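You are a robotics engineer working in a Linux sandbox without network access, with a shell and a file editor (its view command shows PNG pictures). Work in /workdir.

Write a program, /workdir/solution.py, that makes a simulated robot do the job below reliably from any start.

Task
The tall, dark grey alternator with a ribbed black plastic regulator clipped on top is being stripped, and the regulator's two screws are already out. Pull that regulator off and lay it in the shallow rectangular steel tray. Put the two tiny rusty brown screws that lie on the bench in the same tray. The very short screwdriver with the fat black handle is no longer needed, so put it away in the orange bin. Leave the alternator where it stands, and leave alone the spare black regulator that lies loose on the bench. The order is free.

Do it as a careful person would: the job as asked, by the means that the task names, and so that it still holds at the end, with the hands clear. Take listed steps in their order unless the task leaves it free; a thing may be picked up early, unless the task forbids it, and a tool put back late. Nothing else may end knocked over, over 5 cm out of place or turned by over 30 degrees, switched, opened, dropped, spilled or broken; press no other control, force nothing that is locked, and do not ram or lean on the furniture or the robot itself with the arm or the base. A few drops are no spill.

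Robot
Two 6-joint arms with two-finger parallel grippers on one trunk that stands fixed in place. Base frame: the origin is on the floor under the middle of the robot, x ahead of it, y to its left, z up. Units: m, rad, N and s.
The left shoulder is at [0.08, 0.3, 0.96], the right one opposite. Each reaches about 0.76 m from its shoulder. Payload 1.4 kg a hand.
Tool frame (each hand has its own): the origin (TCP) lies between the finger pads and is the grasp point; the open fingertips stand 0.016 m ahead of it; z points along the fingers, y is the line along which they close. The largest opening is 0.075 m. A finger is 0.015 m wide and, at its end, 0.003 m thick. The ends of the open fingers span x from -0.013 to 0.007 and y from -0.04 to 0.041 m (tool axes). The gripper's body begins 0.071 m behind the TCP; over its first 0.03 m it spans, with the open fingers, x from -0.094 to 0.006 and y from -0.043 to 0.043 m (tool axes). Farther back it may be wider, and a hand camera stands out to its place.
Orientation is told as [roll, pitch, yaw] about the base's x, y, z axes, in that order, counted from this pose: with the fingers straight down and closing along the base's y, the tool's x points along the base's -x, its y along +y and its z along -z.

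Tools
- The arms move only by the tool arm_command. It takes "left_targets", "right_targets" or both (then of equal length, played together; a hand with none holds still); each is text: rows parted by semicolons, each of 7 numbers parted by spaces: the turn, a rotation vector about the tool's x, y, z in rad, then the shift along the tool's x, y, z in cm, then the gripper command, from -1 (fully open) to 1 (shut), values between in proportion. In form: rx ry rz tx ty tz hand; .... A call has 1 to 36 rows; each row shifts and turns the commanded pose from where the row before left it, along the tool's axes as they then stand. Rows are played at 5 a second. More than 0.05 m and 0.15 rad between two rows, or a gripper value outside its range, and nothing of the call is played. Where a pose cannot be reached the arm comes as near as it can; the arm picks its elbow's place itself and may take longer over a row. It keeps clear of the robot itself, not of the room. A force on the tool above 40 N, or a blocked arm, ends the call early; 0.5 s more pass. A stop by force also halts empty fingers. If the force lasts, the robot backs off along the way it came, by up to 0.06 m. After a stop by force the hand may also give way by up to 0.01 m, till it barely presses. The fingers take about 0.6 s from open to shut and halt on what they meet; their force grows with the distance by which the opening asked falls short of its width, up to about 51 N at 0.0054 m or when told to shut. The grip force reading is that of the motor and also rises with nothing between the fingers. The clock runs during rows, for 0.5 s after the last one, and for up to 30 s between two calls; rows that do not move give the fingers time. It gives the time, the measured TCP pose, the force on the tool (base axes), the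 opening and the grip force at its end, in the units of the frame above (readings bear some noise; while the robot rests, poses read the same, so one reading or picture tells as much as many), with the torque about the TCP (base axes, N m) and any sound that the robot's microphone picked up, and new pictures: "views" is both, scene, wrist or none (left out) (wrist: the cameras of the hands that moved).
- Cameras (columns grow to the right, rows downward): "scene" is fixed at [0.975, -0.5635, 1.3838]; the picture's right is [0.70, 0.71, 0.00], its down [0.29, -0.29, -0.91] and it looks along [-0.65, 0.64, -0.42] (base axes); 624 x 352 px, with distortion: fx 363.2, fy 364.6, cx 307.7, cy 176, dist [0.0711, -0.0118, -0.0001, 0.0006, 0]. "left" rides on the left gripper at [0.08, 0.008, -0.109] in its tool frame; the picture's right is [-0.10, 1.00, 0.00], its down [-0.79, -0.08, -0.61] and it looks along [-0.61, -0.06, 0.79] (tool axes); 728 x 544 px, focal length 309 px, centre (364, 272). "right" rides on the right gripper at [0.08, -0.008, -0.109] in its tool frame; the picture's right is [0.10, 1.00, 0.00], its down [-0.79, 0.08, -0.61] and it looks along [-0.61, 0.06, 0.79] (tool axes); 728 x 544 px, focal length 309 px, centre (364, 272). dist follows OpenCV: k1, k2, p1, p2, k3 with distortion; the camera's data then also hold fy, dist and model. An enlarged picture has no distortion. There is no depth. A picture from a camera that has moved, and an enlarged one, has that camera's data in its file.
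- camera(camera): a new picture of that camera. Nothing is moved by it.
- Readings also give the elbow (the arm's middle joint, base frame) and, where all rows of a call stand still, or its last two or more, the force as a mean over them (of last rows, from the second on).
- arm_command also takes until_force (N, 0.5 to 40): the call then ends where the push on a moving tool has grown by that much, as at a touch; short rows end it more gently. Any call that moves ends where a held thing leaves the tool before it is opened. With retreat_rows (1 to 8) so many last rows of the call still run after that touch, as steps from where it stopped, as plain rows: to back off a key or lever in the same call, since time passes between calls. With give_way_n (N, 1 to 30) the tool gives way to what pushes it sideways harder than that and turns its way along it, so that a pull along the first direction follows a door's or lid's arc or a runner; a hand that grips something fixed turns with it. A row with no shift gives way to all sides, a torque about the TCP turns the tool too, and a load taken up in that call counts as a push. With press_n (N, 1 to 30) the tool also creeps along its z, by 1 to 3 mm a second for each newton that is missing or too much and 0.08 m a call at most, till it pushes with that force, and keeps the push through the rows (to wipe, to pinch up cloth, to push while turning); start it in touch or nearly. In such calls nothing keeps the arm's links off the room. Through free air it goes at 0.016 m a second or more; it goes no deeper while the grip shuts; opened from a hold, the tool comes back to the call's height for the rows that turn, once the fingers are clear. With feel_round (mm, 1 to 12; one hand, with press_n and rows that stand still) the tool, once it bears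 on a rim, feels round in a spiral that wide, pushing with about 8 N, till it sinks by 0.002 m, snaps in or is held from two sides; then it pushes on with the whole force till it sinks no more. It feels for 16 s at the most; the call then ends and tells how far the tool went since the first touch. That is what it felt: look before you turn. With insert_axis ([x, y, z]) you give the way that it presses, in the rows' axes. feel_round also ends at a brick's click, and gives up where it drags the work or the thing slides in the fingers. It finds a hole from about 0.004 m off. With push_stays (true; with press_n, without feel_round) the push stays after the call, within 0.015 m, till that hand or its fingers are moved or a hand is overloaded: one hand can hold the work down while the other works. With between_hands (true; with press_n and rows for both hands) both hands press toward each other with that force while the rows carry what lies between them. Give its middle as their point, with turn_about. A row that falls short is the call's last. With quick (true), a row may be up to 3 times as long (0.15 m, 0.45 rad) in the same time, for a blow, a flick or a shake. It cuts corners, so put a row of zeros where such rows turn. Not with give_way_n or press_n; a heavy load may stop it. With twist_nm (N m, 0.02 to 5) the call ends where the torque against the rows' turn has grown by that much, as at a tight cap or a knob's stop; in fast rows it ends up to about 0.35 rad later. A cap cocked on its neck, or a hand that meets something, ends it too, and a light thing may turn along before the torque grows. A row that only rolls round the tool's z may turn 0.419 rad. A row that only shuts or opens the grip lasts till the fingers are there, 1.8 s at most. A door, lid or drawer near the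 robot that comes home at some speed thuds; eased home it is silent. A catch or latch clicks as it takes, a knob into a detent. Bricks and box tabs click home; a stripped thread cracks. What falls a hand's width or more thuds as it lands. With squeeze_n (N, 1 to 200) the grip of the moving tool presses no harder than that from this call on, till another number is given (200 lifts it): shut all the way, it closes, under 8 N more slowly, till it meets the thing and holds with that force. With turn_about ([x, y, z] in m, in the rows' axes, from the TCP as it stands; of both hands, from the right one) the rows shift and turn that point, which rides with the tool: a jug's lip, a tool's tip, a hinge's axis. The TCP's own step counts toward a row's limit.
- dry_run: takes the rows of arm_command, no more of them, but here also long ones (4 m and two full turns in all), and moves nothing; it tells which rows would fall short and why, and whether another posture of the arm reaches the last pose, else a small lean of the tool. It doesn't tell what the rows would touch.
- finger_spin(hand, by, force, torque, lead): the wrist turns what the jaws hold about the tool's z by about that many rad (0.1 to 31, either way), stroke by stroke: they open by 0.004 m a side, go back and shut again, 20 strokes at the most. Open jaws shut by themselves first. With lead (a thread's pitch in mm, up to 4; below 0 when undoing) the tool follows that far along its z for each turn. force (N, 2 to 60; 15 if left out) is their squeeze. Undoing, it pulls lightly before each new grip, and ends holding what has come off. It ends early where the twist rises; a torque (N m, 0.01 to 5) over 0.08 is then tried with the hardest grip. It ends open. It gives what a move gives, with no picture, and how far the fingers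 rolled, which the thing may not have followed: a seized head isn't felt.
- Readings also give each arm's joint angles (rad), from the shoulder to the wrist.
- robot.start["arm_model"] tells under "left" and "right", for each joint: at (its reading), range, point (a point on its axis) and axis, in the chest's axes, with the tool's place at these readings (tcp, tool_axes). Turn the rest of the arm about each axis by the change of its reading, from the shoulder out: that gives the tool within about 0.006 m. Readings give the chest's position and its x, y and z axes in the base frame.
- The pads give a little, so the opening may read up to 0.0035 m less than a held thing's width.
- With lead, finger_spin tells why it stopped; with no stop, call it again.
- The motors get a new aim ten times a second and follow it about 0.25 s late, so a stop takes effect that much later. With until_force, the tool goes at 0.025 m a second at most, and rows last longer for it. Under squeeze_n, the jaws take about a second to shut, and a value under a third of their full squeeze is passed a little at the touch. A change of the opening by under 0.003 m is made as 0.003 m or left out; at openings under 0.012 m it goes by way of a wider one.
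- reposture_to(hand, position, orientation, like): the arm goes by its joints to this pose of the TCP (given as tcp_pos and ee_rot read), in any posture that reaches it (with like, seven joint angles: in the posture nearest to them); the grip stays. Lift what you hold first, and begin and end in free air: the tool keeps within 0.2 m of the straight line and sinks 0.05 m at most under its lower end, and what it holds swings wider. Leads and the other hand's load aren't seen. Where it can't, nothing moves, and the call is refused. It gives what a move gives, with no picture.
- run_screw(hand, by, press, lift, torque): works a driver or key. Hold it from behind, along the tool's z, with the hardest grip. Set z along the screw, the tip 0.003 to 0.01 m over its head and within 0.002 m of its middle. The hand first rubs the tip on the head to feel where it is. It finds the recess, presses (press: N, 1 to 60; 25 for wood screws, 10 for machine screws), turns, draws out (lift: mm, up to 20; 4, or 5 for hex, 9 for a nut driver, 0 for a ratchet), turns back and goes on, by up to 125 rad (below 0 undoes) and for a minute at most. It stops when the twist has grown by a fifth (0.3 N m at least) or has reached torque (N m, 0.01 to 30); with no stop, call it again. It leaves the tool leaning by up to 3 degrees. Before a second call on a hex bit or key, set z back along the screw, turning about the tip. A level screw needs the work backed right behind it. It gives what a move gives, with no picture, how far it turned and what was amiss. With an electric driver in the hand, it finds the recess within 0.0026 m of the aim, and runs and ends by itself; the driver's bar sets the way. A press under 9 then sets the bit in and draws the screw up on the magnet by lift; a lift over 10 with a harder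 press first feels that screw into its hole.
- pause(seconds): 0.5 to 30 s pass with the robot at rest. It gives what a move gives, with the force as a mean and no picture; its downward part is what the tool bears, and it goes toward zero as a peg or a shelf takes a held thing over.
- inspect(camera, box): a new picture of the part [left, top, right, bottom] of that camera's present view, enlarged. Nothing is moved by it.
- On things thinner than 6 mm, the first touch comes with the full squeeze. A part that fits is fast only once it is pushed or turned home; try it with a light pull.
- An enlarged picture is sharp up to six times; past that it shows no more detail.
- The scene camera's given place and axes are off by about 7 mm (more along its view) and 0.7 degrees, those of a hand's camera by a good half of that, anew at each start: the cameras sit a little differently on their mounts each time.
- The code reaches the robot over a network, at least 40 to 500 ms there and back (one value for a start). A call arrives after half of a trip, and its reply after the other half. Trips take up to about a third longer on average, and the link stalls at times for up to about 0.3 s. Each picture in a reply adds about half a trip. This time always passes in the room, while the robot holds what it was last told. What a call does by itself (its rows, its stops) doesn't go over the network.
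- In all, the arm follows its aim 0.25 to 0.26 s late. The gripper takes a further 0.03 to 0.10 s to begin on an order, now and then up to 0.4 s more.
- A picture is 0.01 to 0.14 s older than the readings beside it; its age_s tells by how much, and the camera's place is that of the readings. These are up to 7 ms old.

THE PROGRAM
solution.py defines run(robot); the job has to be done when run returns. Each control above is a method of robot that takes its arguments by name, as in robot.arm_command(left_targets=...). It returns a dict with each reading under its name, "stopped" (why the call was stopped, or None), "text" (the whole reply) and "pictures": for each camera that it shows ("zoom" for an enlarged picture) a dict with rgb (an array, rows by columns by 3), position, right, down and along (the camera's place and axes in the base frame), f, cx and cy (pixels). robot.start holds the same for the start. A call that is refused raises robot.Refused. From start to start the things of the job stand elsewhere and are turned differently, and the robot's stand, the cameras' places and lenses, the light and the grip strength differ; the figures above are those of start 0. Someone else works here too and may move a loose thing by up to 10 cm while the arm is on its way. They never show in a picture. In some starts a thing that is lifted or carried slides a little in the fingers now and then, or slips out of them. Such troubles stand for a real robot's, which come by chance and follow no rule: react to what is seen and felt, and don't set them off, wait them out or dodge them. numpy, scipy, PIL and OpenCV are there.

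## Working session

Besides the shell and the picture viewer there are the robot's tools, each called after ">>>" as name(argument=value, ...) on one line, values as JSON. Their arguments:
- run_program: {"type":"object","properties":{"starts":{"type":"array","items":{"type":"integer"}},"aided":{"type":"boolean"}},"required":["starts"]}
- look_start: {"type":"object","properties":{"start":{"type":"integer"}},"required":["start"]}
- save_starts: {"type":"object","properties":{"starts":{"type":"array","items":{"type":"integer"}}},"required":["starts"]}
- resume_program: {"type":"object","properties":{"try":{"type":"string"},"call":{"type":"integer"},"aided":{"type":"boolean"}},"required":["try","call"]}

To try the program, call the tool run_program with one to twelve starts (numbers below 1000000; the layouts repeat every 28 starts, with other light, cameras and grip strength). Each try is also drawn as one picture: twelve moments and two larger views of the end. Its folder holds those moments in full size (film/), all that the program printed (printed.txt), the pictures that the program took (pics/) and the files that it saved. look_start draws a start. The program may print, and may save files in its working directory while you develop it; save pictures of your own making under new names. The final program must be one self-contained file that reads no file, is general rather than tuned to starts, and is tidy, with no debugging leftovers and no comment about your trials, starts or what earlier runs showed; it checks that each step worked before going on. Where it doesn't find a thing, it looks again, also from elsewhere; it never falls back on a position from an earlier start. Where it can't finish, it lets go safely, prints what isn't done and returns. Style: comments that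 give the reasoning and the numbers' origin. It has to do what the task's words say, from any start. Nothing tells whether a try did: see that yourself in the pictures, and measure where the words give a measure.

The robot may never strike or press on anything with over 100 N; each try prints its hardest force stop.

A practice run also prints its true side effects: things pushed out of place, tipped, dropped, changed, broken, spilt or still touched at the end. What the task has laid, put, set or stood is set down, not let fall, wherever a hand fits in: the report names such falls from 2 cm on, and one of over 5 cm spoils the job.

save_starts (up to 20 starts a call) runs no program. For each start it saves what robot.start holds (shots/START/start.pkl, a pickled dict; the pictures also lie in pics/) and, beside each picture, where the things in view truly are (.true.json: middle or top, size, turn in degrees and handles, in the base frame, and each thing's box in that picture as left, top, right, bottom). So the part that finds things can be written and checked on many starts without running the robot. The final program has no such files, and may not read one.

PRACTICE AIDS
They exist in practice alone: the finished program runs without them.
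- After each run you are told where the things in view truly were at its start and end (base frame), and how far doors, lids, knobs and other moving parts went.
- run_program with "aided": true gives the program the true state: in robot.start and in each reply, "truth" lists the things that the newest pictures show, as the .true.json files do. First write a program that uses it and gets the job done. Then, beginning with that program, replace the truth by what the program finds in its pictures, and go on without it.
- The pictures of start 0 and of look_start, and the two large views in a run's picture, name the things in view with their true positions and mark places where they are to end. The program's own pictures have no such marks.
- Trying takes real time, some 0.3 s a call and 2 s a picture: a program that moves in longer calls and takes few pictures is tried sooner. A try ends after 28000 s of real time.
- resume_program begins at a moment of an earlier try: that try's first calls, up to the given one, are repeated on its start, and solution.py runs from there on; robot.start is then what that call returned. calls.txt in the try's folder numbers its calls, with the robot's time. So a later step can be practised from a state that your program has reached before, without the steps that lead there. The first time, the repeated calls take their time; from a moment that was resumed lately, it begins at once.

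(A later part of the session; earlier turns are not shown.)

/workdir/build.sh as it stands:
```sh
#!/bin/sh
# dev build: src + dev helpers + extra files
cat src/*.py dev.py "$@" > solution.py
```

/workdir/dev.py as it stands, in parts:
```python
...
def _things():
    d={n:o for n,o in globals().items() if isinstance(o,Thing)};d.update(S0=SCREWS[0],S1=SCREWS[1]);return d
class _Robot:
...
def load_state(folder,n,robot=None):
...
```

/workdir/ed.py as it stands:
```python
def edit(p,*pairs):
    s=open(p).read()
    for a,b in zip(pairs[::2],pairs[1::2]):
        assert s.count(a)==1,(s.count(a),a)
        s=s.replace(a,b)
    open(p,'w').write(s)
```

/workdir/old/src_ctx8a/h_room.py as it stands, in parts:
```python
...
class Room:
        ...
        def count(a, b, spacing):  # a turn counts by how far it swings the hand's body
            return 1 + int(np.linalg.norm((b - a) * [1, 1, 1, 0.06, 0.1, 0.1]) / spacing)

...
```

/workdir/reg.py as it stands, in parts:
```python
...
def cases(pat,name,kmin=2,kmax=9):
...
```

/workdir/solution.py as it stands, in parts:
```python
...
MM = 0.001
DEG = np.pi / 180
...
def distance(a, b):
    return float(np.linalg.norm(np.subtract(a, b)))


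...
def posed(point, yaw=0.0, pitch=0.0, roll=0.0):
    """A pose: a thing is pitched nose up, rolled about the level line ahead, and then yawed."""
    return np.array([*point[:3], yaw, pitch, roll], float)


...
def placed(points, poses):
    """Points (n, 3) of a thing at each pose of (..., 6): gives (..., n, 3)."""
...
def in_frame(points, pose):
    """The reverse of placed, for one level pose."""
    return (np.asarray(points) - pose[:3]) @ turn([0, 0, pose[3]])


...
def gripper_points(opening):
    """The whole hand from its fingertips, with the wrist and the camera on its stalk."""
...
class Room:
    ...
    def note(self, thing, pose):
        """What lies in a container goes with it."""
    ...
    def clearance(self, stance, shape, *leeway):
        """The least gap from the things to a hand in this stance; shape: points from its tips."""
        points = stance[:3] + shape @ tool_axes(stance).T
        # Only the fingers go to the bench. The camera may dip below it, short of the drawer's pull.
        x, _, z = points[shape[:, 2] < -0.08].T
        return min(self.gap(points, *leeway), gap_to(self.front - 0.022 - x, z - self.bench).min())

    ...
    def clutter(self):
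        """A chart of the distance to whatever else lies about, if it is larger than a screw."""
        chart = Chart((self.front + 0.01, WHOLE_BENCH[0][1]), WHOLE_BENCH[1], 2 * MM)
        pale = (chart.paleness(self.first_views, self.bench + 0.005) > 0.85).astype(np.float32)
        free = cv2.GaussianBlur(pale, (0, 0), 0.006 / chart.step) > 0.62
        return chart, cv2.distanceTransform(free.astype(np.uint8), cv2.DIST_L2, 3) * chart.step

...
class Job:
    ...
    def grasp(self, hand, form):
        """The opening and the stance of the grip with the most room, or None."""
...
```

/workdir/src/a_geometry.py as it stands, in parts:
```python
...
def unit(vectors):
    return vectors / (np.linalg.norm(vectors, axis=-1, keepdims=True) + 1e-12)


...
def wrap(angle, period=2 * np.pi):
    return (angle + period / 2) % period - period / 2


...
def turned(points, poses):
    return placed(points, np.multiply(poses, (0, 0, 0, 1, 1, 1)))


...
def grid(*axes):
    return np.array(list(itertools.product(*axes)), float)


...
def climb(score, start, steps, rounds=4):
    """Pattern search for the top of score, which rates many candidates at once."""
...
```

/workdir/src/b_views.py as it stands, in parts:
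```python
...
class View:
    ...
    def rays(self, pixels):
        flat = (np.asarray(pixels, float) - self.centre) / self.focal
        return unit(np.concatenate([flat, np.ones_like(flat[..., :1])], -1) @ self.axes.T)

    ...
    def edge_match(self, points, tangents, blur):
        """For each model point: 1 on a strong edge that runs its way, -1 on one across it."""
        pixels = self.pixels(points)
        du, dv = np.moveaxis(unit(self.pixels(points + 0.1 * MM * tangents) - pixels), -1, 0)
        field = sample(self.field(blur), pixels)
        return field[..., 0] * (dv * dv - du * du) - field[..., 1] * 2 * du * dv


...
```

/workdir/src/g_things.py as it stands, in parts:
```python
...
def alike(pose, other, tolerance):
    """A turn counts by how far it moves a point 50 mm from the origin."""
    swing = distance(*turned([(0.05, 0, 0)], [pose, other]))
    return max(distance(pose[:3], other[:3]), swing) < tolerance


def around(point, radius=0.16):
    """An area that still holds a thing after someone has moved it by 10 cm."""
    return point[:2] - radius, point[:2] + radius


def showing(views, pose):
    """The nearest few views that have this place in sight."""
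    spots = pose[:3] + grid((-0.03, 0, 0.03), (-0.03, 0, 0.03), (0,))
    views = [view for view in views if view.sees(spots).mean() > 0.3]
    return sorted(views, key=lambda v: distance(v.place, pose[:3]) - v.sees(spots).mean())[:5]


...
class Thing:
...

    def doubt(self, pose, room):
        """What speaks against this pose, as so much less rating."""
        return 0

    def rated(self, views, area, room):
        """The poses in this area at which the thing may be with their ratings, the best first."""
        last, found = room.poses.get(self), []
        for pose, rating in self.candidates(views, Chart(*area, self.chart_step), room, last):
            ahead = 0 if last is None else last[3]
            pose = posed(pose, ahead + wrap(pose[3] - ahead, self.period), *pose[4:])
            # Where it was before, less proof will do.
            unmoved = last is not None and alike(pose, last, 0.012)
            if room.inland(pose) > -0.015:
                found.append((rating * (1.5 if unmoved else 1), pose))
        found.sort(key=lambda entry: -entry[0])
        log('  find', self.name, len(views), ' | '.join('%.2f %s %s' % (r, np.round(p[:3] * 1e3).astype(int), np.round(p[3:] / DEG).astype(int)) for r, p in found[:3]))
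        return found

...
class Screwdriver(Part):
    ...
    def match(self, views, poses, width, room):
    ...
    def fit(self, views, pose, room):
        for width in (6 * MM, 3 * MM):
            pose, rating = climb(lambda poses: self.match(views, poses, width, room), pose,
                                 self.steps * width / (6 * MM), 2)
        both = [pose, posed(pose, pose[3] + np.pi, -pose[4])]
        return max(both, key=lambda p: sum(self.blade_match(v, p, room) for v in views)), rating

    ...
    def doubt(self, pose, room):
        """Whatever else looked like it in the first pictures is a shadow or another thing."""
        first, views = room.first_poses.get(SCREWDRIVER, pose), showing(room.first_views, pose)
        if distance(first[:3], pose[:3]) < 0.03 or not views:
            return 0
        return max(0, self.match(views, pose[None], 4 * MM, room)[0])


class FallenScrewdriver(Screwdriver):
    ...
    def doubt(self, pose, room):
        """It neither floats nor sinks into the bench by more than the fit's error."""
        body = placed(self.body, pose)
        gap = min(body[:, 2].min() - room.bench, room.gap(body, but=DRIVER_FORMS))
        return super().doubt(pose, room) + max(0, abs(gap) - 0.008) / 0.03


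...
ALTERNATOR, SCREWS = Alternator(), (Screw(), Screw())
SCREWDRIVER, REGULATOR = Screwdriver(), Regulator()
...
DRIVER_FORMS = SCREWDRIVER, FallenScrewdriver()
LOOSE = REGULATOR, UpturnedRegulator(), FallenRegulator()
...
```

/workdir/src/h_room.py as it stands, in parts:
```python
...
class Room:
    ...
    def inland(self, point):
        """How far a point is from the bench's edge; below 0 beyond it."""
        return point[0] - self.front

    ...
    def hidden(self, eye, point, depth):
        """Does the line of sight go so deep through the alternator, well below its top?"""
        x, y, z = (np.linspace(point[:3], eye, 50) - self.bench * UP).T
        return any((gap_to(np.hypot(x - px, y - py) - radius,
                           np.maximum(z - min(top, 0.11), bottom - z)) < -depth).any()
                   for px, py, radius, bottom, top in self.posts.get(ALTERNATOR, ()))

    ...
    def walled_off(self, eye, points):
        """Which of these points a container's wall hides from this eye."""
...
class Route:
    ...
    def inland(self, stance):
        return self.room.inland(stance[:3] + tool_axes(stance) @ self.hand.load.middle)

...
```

```bash
cd /workdir && cat > e1.py <<'E'
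from ed import edit
edit('src/g_things.py',
'''        """Whatever else looked like it in the first pictures is a shadow or another thing."""
        first, views = room.first_poses.get(SCREWDRIVER, pose), showing(room.first_views, pose)
        if distance(first[:3], pose[:3]) < 0.03 or not views:
            return 0
        return max(0, self.match(views, pose[None], 4 * MM, room)[0])
''','''        """It does not reach into another thing by more than the models' errors. Whatever else
        looked like it in the first pictures is a shadow or clutter."""
        doubt = max(0, -0.004 - room.gap(placed(self.body, pose), but=DRIVER_FORMS)) / 0.03
        first, views = room.first_poses.get(SCREWDRIVER, pose), showing(room.first_views, pose)
        if distance(first[:3], pose[:3]) > 0.03 and views:
            doubt += max(0, self.match(views, pose[None], 4 * MM, room)[0])
        return doubt
''',
'''        """It neither floats nor sinks into the bench by more than the fit's error."""
        body = placed(self.body, pose)
        gap = min(body[:, 2].min() - room.bench, room.gap(body, but=DRIVER_FORMS))
        return super().doubt(pose, room) + max(0, abs(gap) - 0.008) / 0.03
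''','''        """It neither floats nor sinks into the bench by more than the fit's error."""
        body = placed(self.body, pose)
        gap = min(body[:, 2].min() - room.bench, max(0, room.gap(body, but=DRIVER_FORMS)))
        return super().doubt(pose, room) + max(0, abs(gap) - 0.008) / 0.03
''')
edit('dev.py',"d.update(S0=SCREWS[0],S1=SCREWS[1])","d.update(S0=SCREWS[0],S1=SCREWS[1],D1=DRIVER_FORMS[1],L1=LOOSE[1],L2=LOOSE[2])")
E
python3 e1.py; ./build.sh; cat > t72.py <<'E'
from solution import *
import solution,time
solution.log=lambda *a:None
for run,n in (('065_start135',162),):
    job=load_state('runs/'+run,n);room=job.room;ax=np.array(room.posts[ALTERNATOR][0][:2])
    for dx,dy,yaw in ((-48,-70,-44),(-50,-71,-25),(-50,-71,-35),(-50,-71,145),(-60,-80,106),(-55,-75,-60),(-62,-70,-80),(-30,-85,0),(0,-90,0),(-30,-80,-20),(-20,-85,180),(-75,-50,-45),(-90,-30,-70),(-85,0,90)):
        room.note(SCREWDRIVER,posed((*(ax+(dx*MM,dy*MM)),room.bench+.016),yaw*DEG))
        out=[]
        for hand in job.hands:
            g=job.grasp(hand,SCREWDRIVER)
            out.append(None if g is None else '%s open %.0f at %s ang %s room %.1f'%(hand.side,g[0]*1e3,(in_frame(g[1][:3],room.poses[SCREWDRIVER])*1e3).round(),(g[1][3:]/DEG).round(),room.clearance(g[1],gripper_points(g[0]),[SCREWDRIVER])*1e3))
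        print(dx,dy,yaw,out,flush=True)
E
python3 t72.py
```

```text
-48 -70 -44 [None, 'right open 42 at [11. -1. -4.] ang [-44.  12.  30.] room 1.8']
-50 -71 -25 [None, 'right open 20 at [48.  5. -4.] ang [-25.  30.  30.] room 6.5']
-50 -71 -35 [None, 'right open 20 at [48.  5. -4.] ang [-35.  36.  30.] room 3.4']
-50 -71 145 ['left open 20 at [44.  0. -2.] ang [-35.  60.   0.] room 11.6', 'right open 20 at [44. -1. -2.] ang [-35.  60.  15.] room 12.0']
-60 -80 106 ['left open 20 at [45.  0. -3.] ang [-54.  54.  30.] room 2.9', 'right open 42 at [-13.  -5.  -4.] ang [-74.  18.  30.] room 4.3']
-55 -75 -60 [None, 'right open 42 at [ 5.  5. -3.] ang [120.  30. -30.] room 2.9']
-62 -70 -80 [None, 'right open 42 at [11.  8. -5.] ang [-80.   6.  30.] room 5.5']
-30 -85 0 [None, 'right open 20 at [48.  2. -4.] ang [ 0. 36. 30.] room 6.1']
0 -90 0 [None, 'right open 20 at [51.  5. -3.] ang [ 0. 42. 30.] room 3.6']
-30 -80 -20 [None, 'right open 20 at [48.  5. -4.] ang [-20.  36.  30.] room 3.7']
-20 -85 180 ['left open 20 at [44.  2. -3.] ang [ 0. 54. 15.] room 4.5', 'right open 20 at [43.  1. -4.] ang [ 0. 30. 30.] room 5.7']
-75 -50 -45 ['left open 42 at [-6. -2. -2.] ang [-45.  60.  15.] room 3.8', 'right open 20 at [48.  2. -9.] ang [-45.  18.  30.] room 5.4']
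-90 -30 -70 ['left open 42 at [-4.  2. -3.] ang [-70.  30.  30.] room 8.4', 'right open 42 at [-6.  2. -4.] ang [-70.  24.  30.] room 8.3']
-85 0 90 ['left open 20 at [37.  1. -7.] ang [-90.  48.  15.] room 11.8', 'right open 20 at [49. -2. -9.] ang [ 90.  24. -30.] room 12.2']
```

```bash
cd /workdir && cat > t73.py <<'E'
exec(open('reg.py').read())
def blade(views,poses,room,blur=1):
    axis = turned([(1, 0, 0)], poses);tot=[]
    for view in views:
        side = unit(np.cross(axis, poses[:, None, :3] - view.place))
        middle = poses[:, None, :3] + np.arange(36, 51, 2)[:, None] * MM * axis
        tot.append(np.minimum(*[(view.edge_match(points, axis, blur) * ~room.walled_off(view.place, points)).mean(1) for points in (middle - 2.8*MM*side, middle + 2.8*MM*side)]))
    return np.mean(tot,0)
S=SCREWDRIVER
A=pickle.load(open('f1.pkl','rb'))+pickle.load(open('f2.pkl','rb'))
want={}
for a in A:
    if a['r']-a['doubt']>.2: want.setdefault((a['run'],a['i']),[]).append(a)
rows=[]
for run in sorted({k[0] for k in want})[int(sys.argv[1])::2]:
  for _,i,vs,room,e in cases(run,'screwdriver'):
    if (run,i) not in want: continue
    views=vs();seen=[]
    for a in want[run,i]:
        pose=a['pose']
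        if any(alike(pose,q,.008) for q in seen): continue
        seen.append(pose)
        best=showing([v for v in views if not room.hidden(v.place, pose, 0.012)], pose)
        score=lambda P:S.match(best,P,3*MM,room)+.4*blade(best,P,room)
        fan=np.array([posed(pose,pose[3]+f+d) for f in (0,np.pi) for d in np.arange(-24,25,1.5)*DEG])
        p,r=climb(score,fan[score(fan).argmax()],S.steps/3,2)
        print('%s %d r%.2f d%.2f -> h%.2f b%.2f sum %.2f rel %4.0f %4.0f yaw %4.0f -> %4.0f'%(run,i,a['r'],S.doubt(p,room),S.match(best,p[None],3*MM,room)[0],blade(best,p[None],room)[0],r,*((p[:2]-room.posts[ALTERNATOR][0][:2])*1e3),wrap(pose[3])/DEG,wrap(p[3])/DEG),flush=True)
E
(python3 t73.py 0 > o3a.txt & python3 t73.py 1 > o3b.txt; wait); cat o3a.txt o3b.txt | sort | cut -c1-90
```

```text
039_start21 27 r0.28 d0.00 -> h0.28 b0.19 sum 0.35 rel  -54 -223 yaw    4 ->    6
039_start21 48 r0.21 d0.00 -> h0.23 b0.08 sum 0.26 rel  -74 -226 yaw    3 ->    0
047_start112 164 r0.49 d0.00 -> h0.48 b0.02 sum 0.49 rel   -1  198 yaw    0 ->   -1
047_start112 220 r0.63 d0.00 -> h0.63 b0.04 sum 0.65 rel -116  -76 yaw   -7 ->   -6
047_start137 164 r0.40 d0.00 -> h0.40 b-0.03 sum 0.38 rel    5  192 yaw    0 ->    0
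047_start137 276 r0.24 d0.01 -> h0.27 b0.09 sum 0.31 rel  -84 -299 yaw   20 ->   11
047_start137 276 r0.62 d0.03 -> h0.58 b0.07 sum 0.60 rel  -51 -296 yaw   -2 ->    0
047_start138 288 r0.67 d0.01 -> h0.67 b-0.04 sum 0.66 rel  -57 -288 yaw   -1 ->  180
056_start113 228 r0.59 d0.00 -> h0.59 b0.01 sum 0.59 rel -113  -87 yaw    3 ->    4
056_start116 160 r0.62 d0.00 -> h0.62 b-0.06 sum 0.60 rel   -1  195 yaw    0 ->    1
056_start116 424 r0.23 d0.00 -> h0.24 b0.01 sum 0.25 rel   20 -171 yaw -174 -> -169
056_start116 424 r0.38 d0.00 -> h0.38 b-0.03 sum 0.37 rel  -19 -175 yaw   -3 ->   -3
056_start116 424 r0.71 d0.00 -> h0.70 b-0.04 sum 0.68 rel  -52 -296 yaw   -1 ->    0
056_start117 172 r0.52 d0.00 -> h0.50 b-0.06 sum 0.48 rel    2  193 yaw    0 ->   -2
056_start117 432 r0.24 d0.03 -> h0.24 b0.03 sum 0.25 rel  -81 -294 yaw    8 ->    5
056_start117 432 r0.26 d0.00 -> h0.26 b-0.05 sum 0.24 rel   19 -168 yaw   10 ->   10
056_start117 432 r0.73 d0.07 -> h0.73 b0.04 sum 0.74 rel  -53 -292 yaw    0 ->   -1
057_start119 208 r0.49 d0.00 -> h0.48 b-0.02 sum 0.48 rel    2  196 yaw   -1 ->    0
057_start119 320 r0.22 d0.00 -> h0.21 b0.05 sum 0.23 rel  -53 -234 yaw    3 ->    2
057_start119 320 r0.39 d0.01 -> h0.41 b0.07 sum 0.44 rel  -76 -290 yaw   11 ->    7
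057_start119 320 r0.70 d0.01 -> h0.70 b-0.05 sum 0.67 rel  -53 -287 yaw    0 ->    1
057_start120 172 r0.53 d0.00 -> h0.52 b-0.05 sum 0.50 rel   -1  197 yaw    1 ->    2
057_start120 228 r0.60 d0.00 -> h0.59 b0.08 sum 0.62 rel -111  -86 yaw    0 ->    2
057_start120 284 r0.29 d0.00 -> h0.29 b0.01 sum 0.29 rel -121 -292 yaw   91 ->   91
057_start120 284 r0.71 d0.00 -> h0.70 b-0.03 sum 0.69 rel  -48 -292 yaw    0 ->   -1
057_start120 432 r0.23 d0.00 -> h0.23 b-0.06 sum 0.20 rel   23 -171 yaw   20 -> -160
057_start120 432 r0.27 d0.00 -> h0.27 b0.00 sum 0.27 rel -121 -292 yaw   91 ->  -89
057_start120 432 r0.29 d0.00 -> h0.27 b-0.06 sum 0.25 rel  -11 -176 yaw   -1 ->   -2
057_start120 432 r0.73 d0.00 -> h0.72 b-0.00 sum 0.72 rel  -48 -292 yaw    0 ->   -2
057_start122 280 r0.67 d0.03 -> h0.67 b0.01 sum 0.68 rel  -61 -294 yaw    5 ->    7
057_start123 380 r0.57 d0.00 -> h0.55 b0.03 sum 0.56 rel    1  197 yaw    0 ->    2
057_start123 436 r0.47 d0.00 -> h0.46 b0.15 sum 0.52 rel -116  -57 yaw  -40 ->  -38
057_start124 232 r0.23 d0.00 -> h0.23 b0.13 sum 0.28 rel  -91  -64 yaw   -6 ->   -7
057_start124 232 r0.64 d0.00 -> h0.64 b0.24 sum 0.73 rel -110  -60 yaw  -12 ->  -13
057_start124 292 r0.93 d0.01 -> h0.93 b-0.06 sum 0.91 rel  -68 -294 yaw    5 -> -176
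057_start125 280 r0.68 d0.05 -> h0.68 b-0.06 sum 0.65 rel  -51 -290 yaw    2 ->    4
057_start125 432 r0.23 d0.00 -> h0.24 b0.05 sum 0.26 rel   16 -170 yaw -171 -> -166
057_start125 432 r0.40 d0.00 -> h0.40 b0.00 sum 0.40 rel  -20 -174 yaw   -3 ->   -3
057_start125 432 r0.70 d0.04 -> h0.69 b0.00 sum 0.69 rel  -49 -291 yaw    1 ->   -0
057_start126 200 r0.58 d0.00 -> h0.57 b-0.09 sum 0.54 rel   -2  195 yaw    0 ->    1
065_start127 432 r0.20 d0.00 -> h0.20 b0.07 sum 0.23 rel   12 -169 yaw    8 -> -164
065_start127 432 r0.22 d0.00 -> h0.21 b0.01 sum 0.21 rel   16 -168 yaw -168 -> -168
065_start127 432 r0.72 d0.04 -> h0.72 b-0.07 sum 0.70 rel  -52 -292 yaw   -3 ->  177
065_start128 300 r0.24 d0.04 -> h0.24 b0.07 sum 0.27 rel -109 -168 yaw   95 ->   95
065_start128 300 r0.57 d0.00 -> h0.56 b0.10 sum 0.60 rel -116  -81 yaw  -10 ->   -7
065_start129 304 r0.64 d0.04 -> h0.64 b-0.06 sum 0.62 rel  -44 -290 yaw    0 ->   -1
065_start130 164 r0.61 d0.00 -> h0.61 b-0.18 sum 0.54 rel   -2  198 yaw    1 ->    0
065_start131 404 r0.53 d0.00 -> h0.52 b-0.21 sum 0.44 rel   -2  195 yaw    0 ->    0
065_start134 168 r0.61 d0.00 -> h0.61 b-0.18 sum 0.54 rel    0  197 yaw    0 ->    0
065_start134 280 r0.23 d0.00 -> h0.24 b-0.00 sum 0.23 rel -122 -290 yaw   91 ->  -90
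065_start134 280 r0.23 d0.00 -> h0.24 b0.00 sum 0.24 rel -121 -291 yaw  -90 ->   91
065_start134 280 r0.61 d0.05 -> h0.61 b-0.04 sum 0.60 rel  -57 -289 yaw    4 -> -174
065_start134 280 r0.62 d0.05 -> h0.61 b-0.03 sum 0.60 rel  -57 -289 yaw -176 -> -175
065_start135 224 r0.58 d0.00 -> h0.54 b0.08 sum 0.58 rel -114  -85 yaw   -7 ->  -11
065_start135 269 r0.39 d0.00 -> h0.30 b0.40 sum 0.47 rel  -52  -69 yaw  -21 ->  -33
065_start135 285 r0.41 d0.00 -> h0.40 b0.18 sum 0.47 rel  -60  -79 yaw  107 ->  106
065_start135 300 r0.29 d0.18 -> h0.29 b-0.01 sum 0.28 rel  -13  -40 yaw  124 ->  128
065_start135 378 r0.38 d0.00 -> h0.33 b0.42 sum 0.50 rel  -50  -67 yaw  -16 ->  -39
065_start135 414 r0.36 d0.00 -> h0.28 b0.40 sum 0.44 rel  -51  -71 yaw  -18 ->  -33
065_start135 430 r0.42 d0.00 -> h0.41 b0.12 sum 0.46 rel  -60  -79 yaw  106 ->  107
065_start135 445 r0.30 d0.00 -> h0.30 b0.46 sum 0.49 rel  -49  -71 yaw  -34 ->  -34
065_start135 445 r0.30 d0.18 -> h0.29 b0.05 sum 0.31 rel  -13  -37 yaw  127 ->  131
065_start135 463 r0.35 d0.00 -> h0.27 b0.41 sum 0.43 rel  -49  -66 yaw  -20 ->  -39
065_start135 479 r0.20 d0.00 -> h0.20 b0.18 sum 0.27 rel -129  455 yaw   92 ->   92
065_start135 526 r0.39 d0.00 -> h0.30 b0.46 sum 0.49 rel  -53  -69 yaw  -17 ->  -34
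065_start135 699 r0.21 d0.00 -> h0.21 b0.15 sum 0.27 rel   27 -177 yaw  172 ->  169
065_start135 699 r0.22 d0.00 -> h0.22 b-0.09 sum 0.19 rel  -21 -179 yaw   -8 ->   -9
065_start135 699 r0.28 d0.00 -> h0.28 b0.40 sum 0.44 rel  -50  -68 yaw  129 ->  -37
065_start135 715 r0.20 d0.00 -> h0.19 b-0.04 sum 0.18 rel    7 -178 yaw -167 -> -166
065_start135 715 r0.28 d0.00 -> h0.28 b0.00 sum 0.28 rel   16 -175 yaw -172 -> -172
065_start135 715 r0.37 d0.00 -> h0.37 b-0.09 sum 0.34 rel  -22 -181 yaw   -4 ->   -4
065_start135 715 r0.39 d0.00 -> h0.32 b0.41 sum 0.48 rel  -50  -69 yaw  -21 ->  -39
065_start135 738 r0.27 d0.00 -> h0.27 b-0.05 sum 0.25 rel  -22 -179 yaw   -2 ->   -5
065_start135 738 r0.38 d0.00 -> h0.31 b0.42 sum 0.48 rel  -50  -69 yaw  -26 ->  -38
065_start139 220 r0.61 d0.00 -> h0.61 b0.16 sum 0.68 rel -108  -84 yaw    3 ->    3
```

```bash
cd /workdir && cat > e1.py <<'E'
from ed import edit
s=open('src/g_things.py').read()
a=s.index('        both = [pose, posed(pose, pose[3] + np.pi, -pose[4])]');b=s.index('    def doubt(self, pose, room):\n        """It does not reach')
s=s[:a]+'''        if rating < self.least_rating / 2:
            return pose, rating

        def score(poses):
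            return self.match(views, poses, 3 * MM, room) + self.blade_match(views, poses, room)

        # Half hidden, the handle leaves its yaw open by some 20 degrees; the blade settles that.
        fan = np.array([posed(pose, pose[3] + flip + swing, np.cos(flip) * pose[4])
                        for flip, swing in grid((0, 180), np.arange(-24, 25, 1.5)) * DEG])
        pose, _ = climb(score, fan[score(fan).argmax()], self.steps / 3, 2)
        plain = max(0, self.blade_match(views, pose[None], room)[0] - 0.07)  # beyond mere chance
        return pose, self.match(views, pose[None], 3 * MM, room)[0] + plain

    @staticmethod
    def blade_match(views, poses, room):
        """How plain both edges of the 6 mm blade are; it counts less than half the handle."""
        axis, ratings = turned([(1, 0, 0)], poses), []
        middle = poses[:, None, :3] + np.arange(36, 51, 2)[:, None] * MM * axis
        for view in views:
            edges = middle + np.multiply.outer((-2.8 * MM, 2.8 * MM),
                                               unit(np.cross(axis, middle - view.place)))
            match = view.edge_match(edges, axis, 1) * ~room.walled_off(view.place, edges)
            ratings.append(match.mean(2).min(0))
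        return 0.45 * np.mean(ratings, 0)

'''+s[b:]
open('src/g_things.py','w').write(s)
E
python3 e1.py; ./build.sh; cat exp_state.py; grep -n -e STATE runs/065_start135/log.txt | sed -n 5,12p; cat > t74.py <<'E'
exec(open('reg.py').read())
for run,i,vs,room,e in cases('065_start135','screwdriver'):
    if i not in (166,224,269,285,300,378): continue
    views=vs();ax=np.array(room.posts[ALTERNATOR][0][:2]);t=time.time()
    c=e[0][1] if i<250 else np.r_[ax+(-.04,-.11),0]
    for f in DRIVER_FORMS:
        print(i,f.name,' | '.join('%.2f %s %s'%(a/f.least_rating,((p[:2]-ax)*1e3).round(),(p[3:5]/DEG).round()) for a,p in f.rated(views,around(c),room)[:3]),'%.0fs'%(time.time()-t))
E
python3 t74.py
```

```text
# dev: resume from a dumped state; res.txt = "RUN_startS call part-name [drop mm] [stop]"
def run(robot):
    L=open('/workdir/res.txt').read().strip().split('\n');open('/workdir/res.txt','w').write('\n'.join(L[1:]));a=L[0].split();print(a);rb=_Robot(robot);rb.n=int(a[1]);log('RES',a)
    folder='/workdir/runs/'+a[0];job=load_state(folder,int(a[1]),rb)
    open('data.pkl','wb').write(open(folder+'/data.pkl','rb').read())
    part=_things()[a[2]]
    if 'aim' in a:
        h=job.hands[a[a.index('aim')+1]=='right'];v=np.array(a[a.index('aim')+2:a.index('aim')+8],float)
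        h.reading=Reading(robot.start,h.side,h.chain,h.reading);h.aim=h.motor_pose(posed(v[:3]*MM,*v[3:]*DEG));h.grip=1-2*min(h.reading.opening/WIDEST,1)
    if 'drop' in a:
        at=float(a[a.index('drop')+1])*MM;mv=Hand.move;done=[0]
        def move(self,stance,speed=0.12,**o):
            if self.load is not None and done[0]>=0:
                d=distance(self.stance[:3],stance[:3])
                if done[0]+d>at:
                    r=mv(self,self.stance+(stance-self.stance)*(at-done[0])/d,speed,**o);done[0]=-1
                    print('DROP at',self.stance[:3]*1e3);log('DROP at',self.stance[:3]*1e3)
                    self.set_opening(min(self.reading.opening+.012,.075));self.robot.pause(seconds=.5)
                    return {**r,'stopped':'dev drop'}
                done[0]+=d
            return mv(self,stance,speed,**o)
        Hand.move=move
    if 'stop' in a:
        try: job.advance(part)
        except Trouble as t: log('TROUBLE',t)
        dump_state(job,'fell');job.look_at(job.room.poses[part]);return
    print(job.put_away(part));job.park()
113:STATE 76 picked screw right
134:STATE 94 advance screw
151:STATE 101 advance screwdriver
188:STATE 122 picked screwdriver left
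206:STATE 135 advance screwdriver
245:STATE 157 picked screwdriver right
255:STATE 162 advance screwdriver
398:STATE 237 advance screwdriver
166 screwdriver 1.31 [  1. 191.] [1. 0.] | 0.65 [-10.  44.] [-164.    0.] | 0.29 [ 99. 106.] [63.  0.] 1s
166 fallen screwdriver 1.09 [  4. 192.] [-1.  3.] | 0.01 [ 92. 106.] [14. -2.] | -0.18 [101.  90.] [104.  16.] 2s
224 screwdriver 1.63 [-114.  -84.] [-10.   0.] | 0.41 [-109. -180.] [91.  0.] | 0.41 [-109. -180.] [91.  0.] 1s
224 fallen screwdriver 1.42 [-115.  -85.] [-10.  -3.] | 0.28 [-106. -198.] [100. -12.] | -0.50 [-104. -188.] [120.  28.] 2s
269 screwdriver 1.18 [-51. -68.] [-34.   0.] | 0.46 [-108. -195.] [88.  0.] | 0.31 [-109. -181.] [89.  0.] 1s
269 fallen screwdriver 1.04 [-53. -71.] [-22.  -8.] | 0.43 [ -52. -264.] [ 0. -2.] | 0.22 [ -51. -232.] [-180.    4.] 3s
285 screwdriver 1.08 [-49. -69.] [-36.   0.] | 0.72 [-27. -71.] [36.  0.] | 0.09 [-109. -186.] [97.  0.] 1s
285 fallen screwdriver 1.08 [-56. -76.] [116.   9.] | -0.05 [ 61. -79.] [128.  12.] | -0.09 [-107. -191.] [110.  22.] 3s
300 screwdriver 1.40 [-150. -105.] [-89.   0.] | 1.18 [-49. -71.] [-34.   0.] | 0.19 [ -7. -42.] [-44.   0.] 1s
300 fallen screwdriver 0.93 [-54. -81.] [107.  -1.] | 0.53 [-150.  -76.] [-107.  -49.] | -1.21 [-136. -185.] [103. -46.] 2s
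378 screwdriver 1.22 [-50. -69.] [-38.   0.] | 0.57 [ 59. -63.] [-93.   0.] | 0.45 [ -9. -38.] [-32.   0.] 2s
378 fallen screwdriver 1.02 [-51. -72.] [-11. -15.] | 0.62 [-43. -87.] [  8. -21.] | 0.30 [-105. -193.] [ 80. -16.] 5s
```

```bash
cd /workdir && cat > e1.py <<'E'
from ed import edit
edit('src/g_things.py',
'''        """How plain both edges of the 6 mm blade are; it counts less than half the handle."""
        axis, ratings = turned([(1, 0, 0)], poses), []
        middle = poses[:, None, :3] + np.arange(36, 51, 2)[:, None] * MM * axis
''','''        """How plain both edges of the 6 mm blade are; it counts less than half the handle. Lines
        that go on beyond its tip, like those of the bench's edge, do not count."""
        axis, ratings = turned([(1, 0, 0)], poses), []
        middle = poses[:, None, :3] + np.r_[36:51:2, 66:81:2][:, None] * MM * axis
''','''            ratings.append(match.mean(2).min(0))
''','''            blade, beyond = (half.mean(2).min(0) for half in np.split(match, 2, axis=2))
            ratings.append(blade - np.maximum(beyond, 0))
''','room.inland(pose) > -0.015','room.inland(pose) > -0.008')
E
python3 e1.py; ./build.sh; python3 t74.py; cat > t75.py <<'E'
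exec(open('reg.py').read())
n=0
for pat in sys.argv[1:]:
  for run,i,vs,room,e in cases(pat,'screwdriver'):
    if not e or SCREWDRIVER not in room.first_poses or ALTERNATOR not in room.poses: continue
    if e[0][0]>.6 and (i+len(run))%3: continue
    views=vs();aim=[]
    for v in views:
        r=v.rays(np.array([370.,157.]));aim.append(v.place+r*(room.bench+.016-v.place[2])/r[2])
    ax=np.array(room.posts[ALTERNATOR][0][:2]);o=[]
    for a,p in SCREWDRIVER.rated(views,around(np.mean(aim,0)),room):
        if all(distance(p[:2],q[:2])>.012 for _,q in o): o.append((a,p))
    old=e[0][1]
    print(run,i,'old %.2f %d %d %d ||'%(e[0][0],*((old[:2]-ax)*1e3),wrap(old[3])/DEG),' | '.join('%.2f %d %d %d'%(a,*((p[:2]-ax)*1e3),wrap(p[3])/DEG) for a,p in o[:3] if a>.24),flush=True)
E
(timeout 500 python3 t75.py '065_*' '057*' > o4a.txt & timeout 500 python3 t75.py '04*' '05[0-6]*' > o4b.txt; wait); cat o4a.txt o4b.txt | grep -v '|| $' | cut -c1-120
```

```text
166 screwdriver 1.31 [  1. 191.] [1. 0.] | 0.57 [-12.  43.] [-159.    0.] | 0.29 [ 99. 106.] [63.  0.] 1s
166 fallen screwdriver 1.09 [  4. 192.] [-1.  3.] | 0.01 [ 92. 106.] [14. -2.] | -0.18 [101.  90.] [104.  16.] 3s
224 screwdriver 1.63 [-114.  -84.] [-10.   0.] | 0.41 [-109. -180.] [91.  0.] | 0.41 [-109. -180.] [91.  0.] 1s
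224 fallen screwdriver 1.42 [-115.  -86.] [ -4. -11.] | 0.28 [-106. -198.] [100. -12.] | -0.53 [-104. -190.] [118.  28.] 3s
269 screwdriver 1.15 [-51. -68.] [-34.   0.] | 0.43 [-108. -195.] [88.  0.] | 0.31 [-109. -181.] [92.  0.] 1s
269 fallen screwdriver 1.06 [-52. -71.] [-22.  -8.] | 0.43 [ -52. -264.] [ 0. -2.] | 0.21 [ -51. -232.] [179.   8.] 3s
285 screwdriver 1.06 [-52. -69.] [-35.   0.] | 0.72 [-27. -71.] [36.  0.] | 0.09 [-109. -186.] [97.  0.] 1s
285 fallen screwdriver 1.09 [-57. -76.] [118.   9.] | -0.07 [ 62. -79.] [128.  12.] | -0.09 [-107. -191.] [110.  22.] 3s
300 screwdriver 1.18 [-49. -71.] [-34.   0.] | 0.09 [-143.   28.] [173.   0.] | 0.05 [ -7. -43.] [-74.   0.] 1s
300 fallen screwdriver 0.93 [-54. -81.] [107.  -1.] | -1.21 [-136. -185.] [103. -46.] | -1.29 [-136. -185.] [-76.  40.] 2s
378 screwdriver 1.19 [-50. -69.] [-38.   0.] | 0.57 [ 59. -63.] [-93.   0.] | 0.45 [ -9. -38.] [-32.   0.] 2s
378 fallen screwdriver 1.07 [-52. -74.] [-11. -13.] | 0.62 [-43. -87.] [  8. -21.] | 0.30 [-105. -193.] [ 80. -16.] 5s
065_start127 432 old 1.03 -52 -292 -2 || 0.69 -52 -292 177
065_start128 195 old 0.74 0 193 0 || 0.49 -1 193 0
065_start128 300 old 0.86 -116 -81 -9 || 0.56 -115 -80 -6
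065_start128 357 old 1.06 -51 -290 0 || 0.70 -50 -290 0
065_start128 789 old 1.06 -51 -290 0 || 0.70 -51 -290 0 | 0.28 -68 -291 3
065_start129 186 old 0.69 2 193 0 || 0.45 1 193 1
065_start129 246 old 0.86 -111 -86 0 || 0.57 -111 -86 0
065_start130 222 old 0.89 -114 -83 2 || 0.56 -114 -83 -2
065_start131 513 old 0.94 -51 -294 0 || 0.63 -50 -295 0
065_start131 1155 old 0.93 -51 -295 0 || 0.62 -51 -295 0 | 0.33 -20 -177 -2 | 0.24 19 -171 -163
065_start134 168 old 0.92 0 196 0 || 0.61 0 196 0
065_start134 222 old 0.89 -115 -80 2 || 0.59 -115 -80 0
065_start135 269 old 0.14 -107 -194 94 || 0.40 -51 -68 -33
065_start135 285 old 0.24 -57 -86 119 || 0.41 -59 -78 106
065_start135 300 old 0.20 -59 -95 -29 || 0.41 -49 -71 -32
065_start135 378 old 0.18 -49 -71 -15 || 0.45 -49 -65 -40
065_start135 414 old 0.15 -108 -194 93 || 0.38 -50 -71 -32
065_start135 430 old 0.23 -58 -84 114 || 0.41 -59 -79 106
065_start135 445 old 0.20 -59 -95 -31 || 0.43 -49 -70 -34
065_start135 463 old 0.13 -57 -83 121 || 0.37 -48 -66 -39
065_start135 526 old 0.30 -57 -103 -36 || 0.43 -52 -69 -34
065_start135 699 old 0.22 -19 -178 -8 || 0.38 -50 -67 -36
065_start135 715 old 0.38 -20 -180 -4 || 0.40 -50 -69 -36 | 0.36 -22 -180 -5 | 0.28 16 -175 -171
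065_start135 738 old 0.41 -20 -178 0 || 0.43 -50 -69 -36 | 0.27 -21 -179 -4
065_start136 462 old 1.10 -53 -292 0 || 0.73 -52 -292 0 | 0.28 -120 -291 90 | 0.27 -21 -173 -1
065_start139 159 old 0.94 1 195 0 || 0.61 1 195 0
065_start139 429 old 1.13 -49 -290 0 || 0.72 -49 -290 2 | 0.28 26 -165 -171
057_start119 543 old 1.04 -56 -289 0 || 0.67 -56 -289 179 | 0.27 -31 -174 -4
057_start120 228 old 0.90 -110 -86 0 || 0.59 -110 -86 1
057_start120 432 old 1.09 -47 -291 0 || 0.72 -47 -292 -1 | 0.27 -10 -176 -1 | 0.27 -120 -291 91
057_start122 165 old 0.95 0 196 0 || 0.62 0 196 0
057_start123 498 old 1.11 -49 -290 4 || 0.73 -48 -290 3 | 0.31 -122 -293 90
057_start123 1062 old 1.09 -48 -287 4 || 0.73 -48 -287 4 | 0.25 19 -172 -163
057_start124 232 old 0.58 -111 -60 -13 || 0.64 -110 -60 -14 | 0.25 -85 -63 -179
057_start124 441 old 1.37 -69 -294 4 || 0.92 -69 -294 -174 | 0.31 -22 -174 0 | 0.26 14 -170 -163
057_start125 165 old 0.87 0 193 0 || 0.54 -2 193 -2
057_start125 432 old 0.98 -49 -291 0 || 0.65 -49 -291 0 | 0.40 -19 -173 -2 | 0.24 15 -169 -165
057_start126 315 old 1.06 -49 -294 0 || 0.69 -48 -292 0 | 0.31 -120 -293 90
057_start126 465 old 1.07 -48 -294 0 || 0.69 -48 -294 -1 | 0.24 -17 -174 2
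044_start109 243 old 0.66 3 197 0 || 0.44 4 197 0 | 0.27 -12 49 -160
044_start111 231 old 0.94 -110 -89 0 || 0.63 -110 -89 1
047_start133 222 old 0.88 -111 -88 0 || 0.59 -111 -88 1
047_start137 164 old 0.60 3 193 0 || 0.39 4 192 0
047_start137 222 old 0.76 -109 -85 -6 || 0.49 -109 -86 -9
047_start137 276 old 0.87 -53 -296 -2 || 0.54 -50 -295 0 | 0.26 -84 -299 11
047_start138 288 old 0.99 -57 -288 0 || 0.67 -56 -288 179
056_start113 228 old 0.89 -112 -86 2 || 0.59 -113 -86 3
056_start113 282 old 0.99 -51 -290 0 || 0.63 -50 -291 -1 | 0.30 -66 -291 1 | 0.30 -122 -288 90
056_start113 435 old 0.99 -50 -291 0 || 0.66 -51 -291 0 | 0.31 -17 -171 0 | 0.25 19 -165 -162
056_start114 282 old 1.08 -52 -293 2 || 0.71 -52 -293 0
056_start115 261 old 0.86 -57 -288 -2 || 0.57 -57 -288 177
056_start115 411 old 0.88 -58 -292 -2 || 0.59 -58 -292 178 | 0.30 -28 -176 -2
056_start116 219 old 0.92 -112 -86 2 || 0.60 -112 -85 3
056_start116 273 old 0.99 -52 -295 0 || 0.66 -51 -295 0 | 0.33 -140 -279 -86
056_start117 432 old 1.03 -53 -292 0 || 0.66 -53 -292 0 | 0.26 19 -168 9
056_start118 255 old 0.79 -114 -87 4 || 0.53 -113 -86 -1
```

```bash
cd /workdir && ls && cat build.sh final.sh && cat exp_state.py && cat res.txt; wc -l src/*.py; ls runs | tail -30
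```

```text
ba.py
ba0.pkl
ba1.pkl
ba2.py
ba3.py
build.sh
dev.py
dry.py
e1.py
e2.py
ed.py
exp_drop.py
exp_mem.py
exp_probe.py
exp_res.py
exp_shut.py
exp_slip.py
exp_state.py
explore_lib.py
f1.pkl
f2.pkl
final.sh
fing.py
fing2.py
fitsag.py
holds.py
kin.py
lg.sh
lg2.sh
load.py
m1.py
m2.py
m3.py
m4.py
m5.py
m6.py
m7.py
m8.py
mont.py
mp.py
mt.py
o1a.txt
o1b.txt
o2a.txt
o2b.txt
o3a.txt
o3b.txt
o4a.txt
o4b.txt
old
pics
plan.txt
reach.py
reg.py
res.txt
runs
shots
solution.py
src
start0
sv.py
t1.py
t10.py
t11.py
t12.py
t13.py
t14.py
t15.py
t16.py
t17.py
t18.py
t19.py
t2.py
t20.py
t21.py
t22.py
t23.py
t24.py
t25.py
t26.py
t27.py
t28.py
t29.py
t3.py
t30.py
t31.py
t32.py
t33.py
t34.py
t35.py
t36.py
t37.py
t38.py
t39.py
t4.py
t40.py
t41.py
t42.py
t43.py
t44.py
t45.py
t46.py
t47.py
t48.py
t49.py
t5.py
t50.py
t51.py
t52.py
t53.py
t6.py
t60.py
t61.py
t62.py
t63.py
t64.py
t65.py
t66.py
t66.txt
t67.py
t67v.py
t68.py
t69.py
t7.py
t70.py
t71.py
t72.py
t73.py
t74.py
t75.py
t8.py
t9.py
tab.py
tcal.py
tj.py
v
#!/bin/sh
# dev build: src + dev helpers + extra files
cat src/*.py dev.py "$@" > solution.py
#!/bin/sh
# final build: src without its log lines
cat src/*.py | grep -v -e '^ *log(' -e '# log($' > solution.py

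# dev: resume from a dumped state; res.txt = "RUN_startS call part-name [drop mm] [stop]"
def run(robot):
    L=open('/workdir/res.txt').read().strip().split('\n');open('/workdir/res.txt','w').write('\n'.join(L[1:]));a=L[0].split();print(a);rb=_Robot(robot);rb.n=int(a[1]);log('RES',a)
    folder='/workdir/runs/'+a[0];job=load_state(folder,int(a[1]),rb)
    open('data.pkl','wb').write(open(folder+'/data.pkl','rb').read())
    part=_things()[a[2]]
    if 'aim' in a:
        h=job.hands[a[a.index('aim')+1]=='right'];v=np.array(a[a.index('aim')+2:a.index('aim')+8],float)
        h.reading=Reading(robot.start,h.side,h.chain,h.reading);h.aim=h.motor_pose(posed(v[:3]*MM,*v[3:]*DEG));h.grip=1-2*min(h.reading.opening/WIDEST,1)
    if 'drop' in a:
        at=float(a[a.index('drop')+1])*MM;mv=Hand.move;done=[0]
        def move(self,stance,speed=0.12,**o):
            if self.load is not None and done[0]>=0:
                d=distance(self.stance[:3],stance[:3])
                if done[0]+d>at:
                    r=mv(self,self.stance+(stance-self.stance)*(at-done[0])/d,speed,**o);done[0]=-1
                    print('DROP at',self.stance[:3]*1e3);log('DROP at',self.stance[:3]*1e3)
                    self.set_opening(min(self.reading.opening+.012,.075));self.robot.pause(seconds=.5)
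                    return {**r,'stopped':'dev drop'}
                done[0]+=d
            return mv(self,stance,speed,**o)
        Hand.move=move
    if 'stop' in a:
        try: job.advance(part)
        except Trouble as t: log('TROUBLE',t)
        dump_state(job,'fell');job.look_at(job.room.poses[part]);return
    print(job.put_away(part));job.park()
   179 src/a_geometry.py
    90 src/b_views.py
   208 src/c_hand.py
    98 src/d_calibration.py
    24 src/e_survey.py
    82 src/f_charts.py
   489 src/g_things.py
   280 src/h_room.py
   510 src/i_job.py
  1960 total
056_start115
056_start116
056_start117
056_start118
057_start119
057_start120
057_start121
057_start122
057_start123
057_start124
057_start125
057_start126
058_start123
059_start123
060_start123
061_start123
062_start123
063_start105
064_start105
065_start127
065_start128
065_start129
065_start130
065_start131
065_start132
065_start134
065_start135
065_start136
065_start139
066_start132
```

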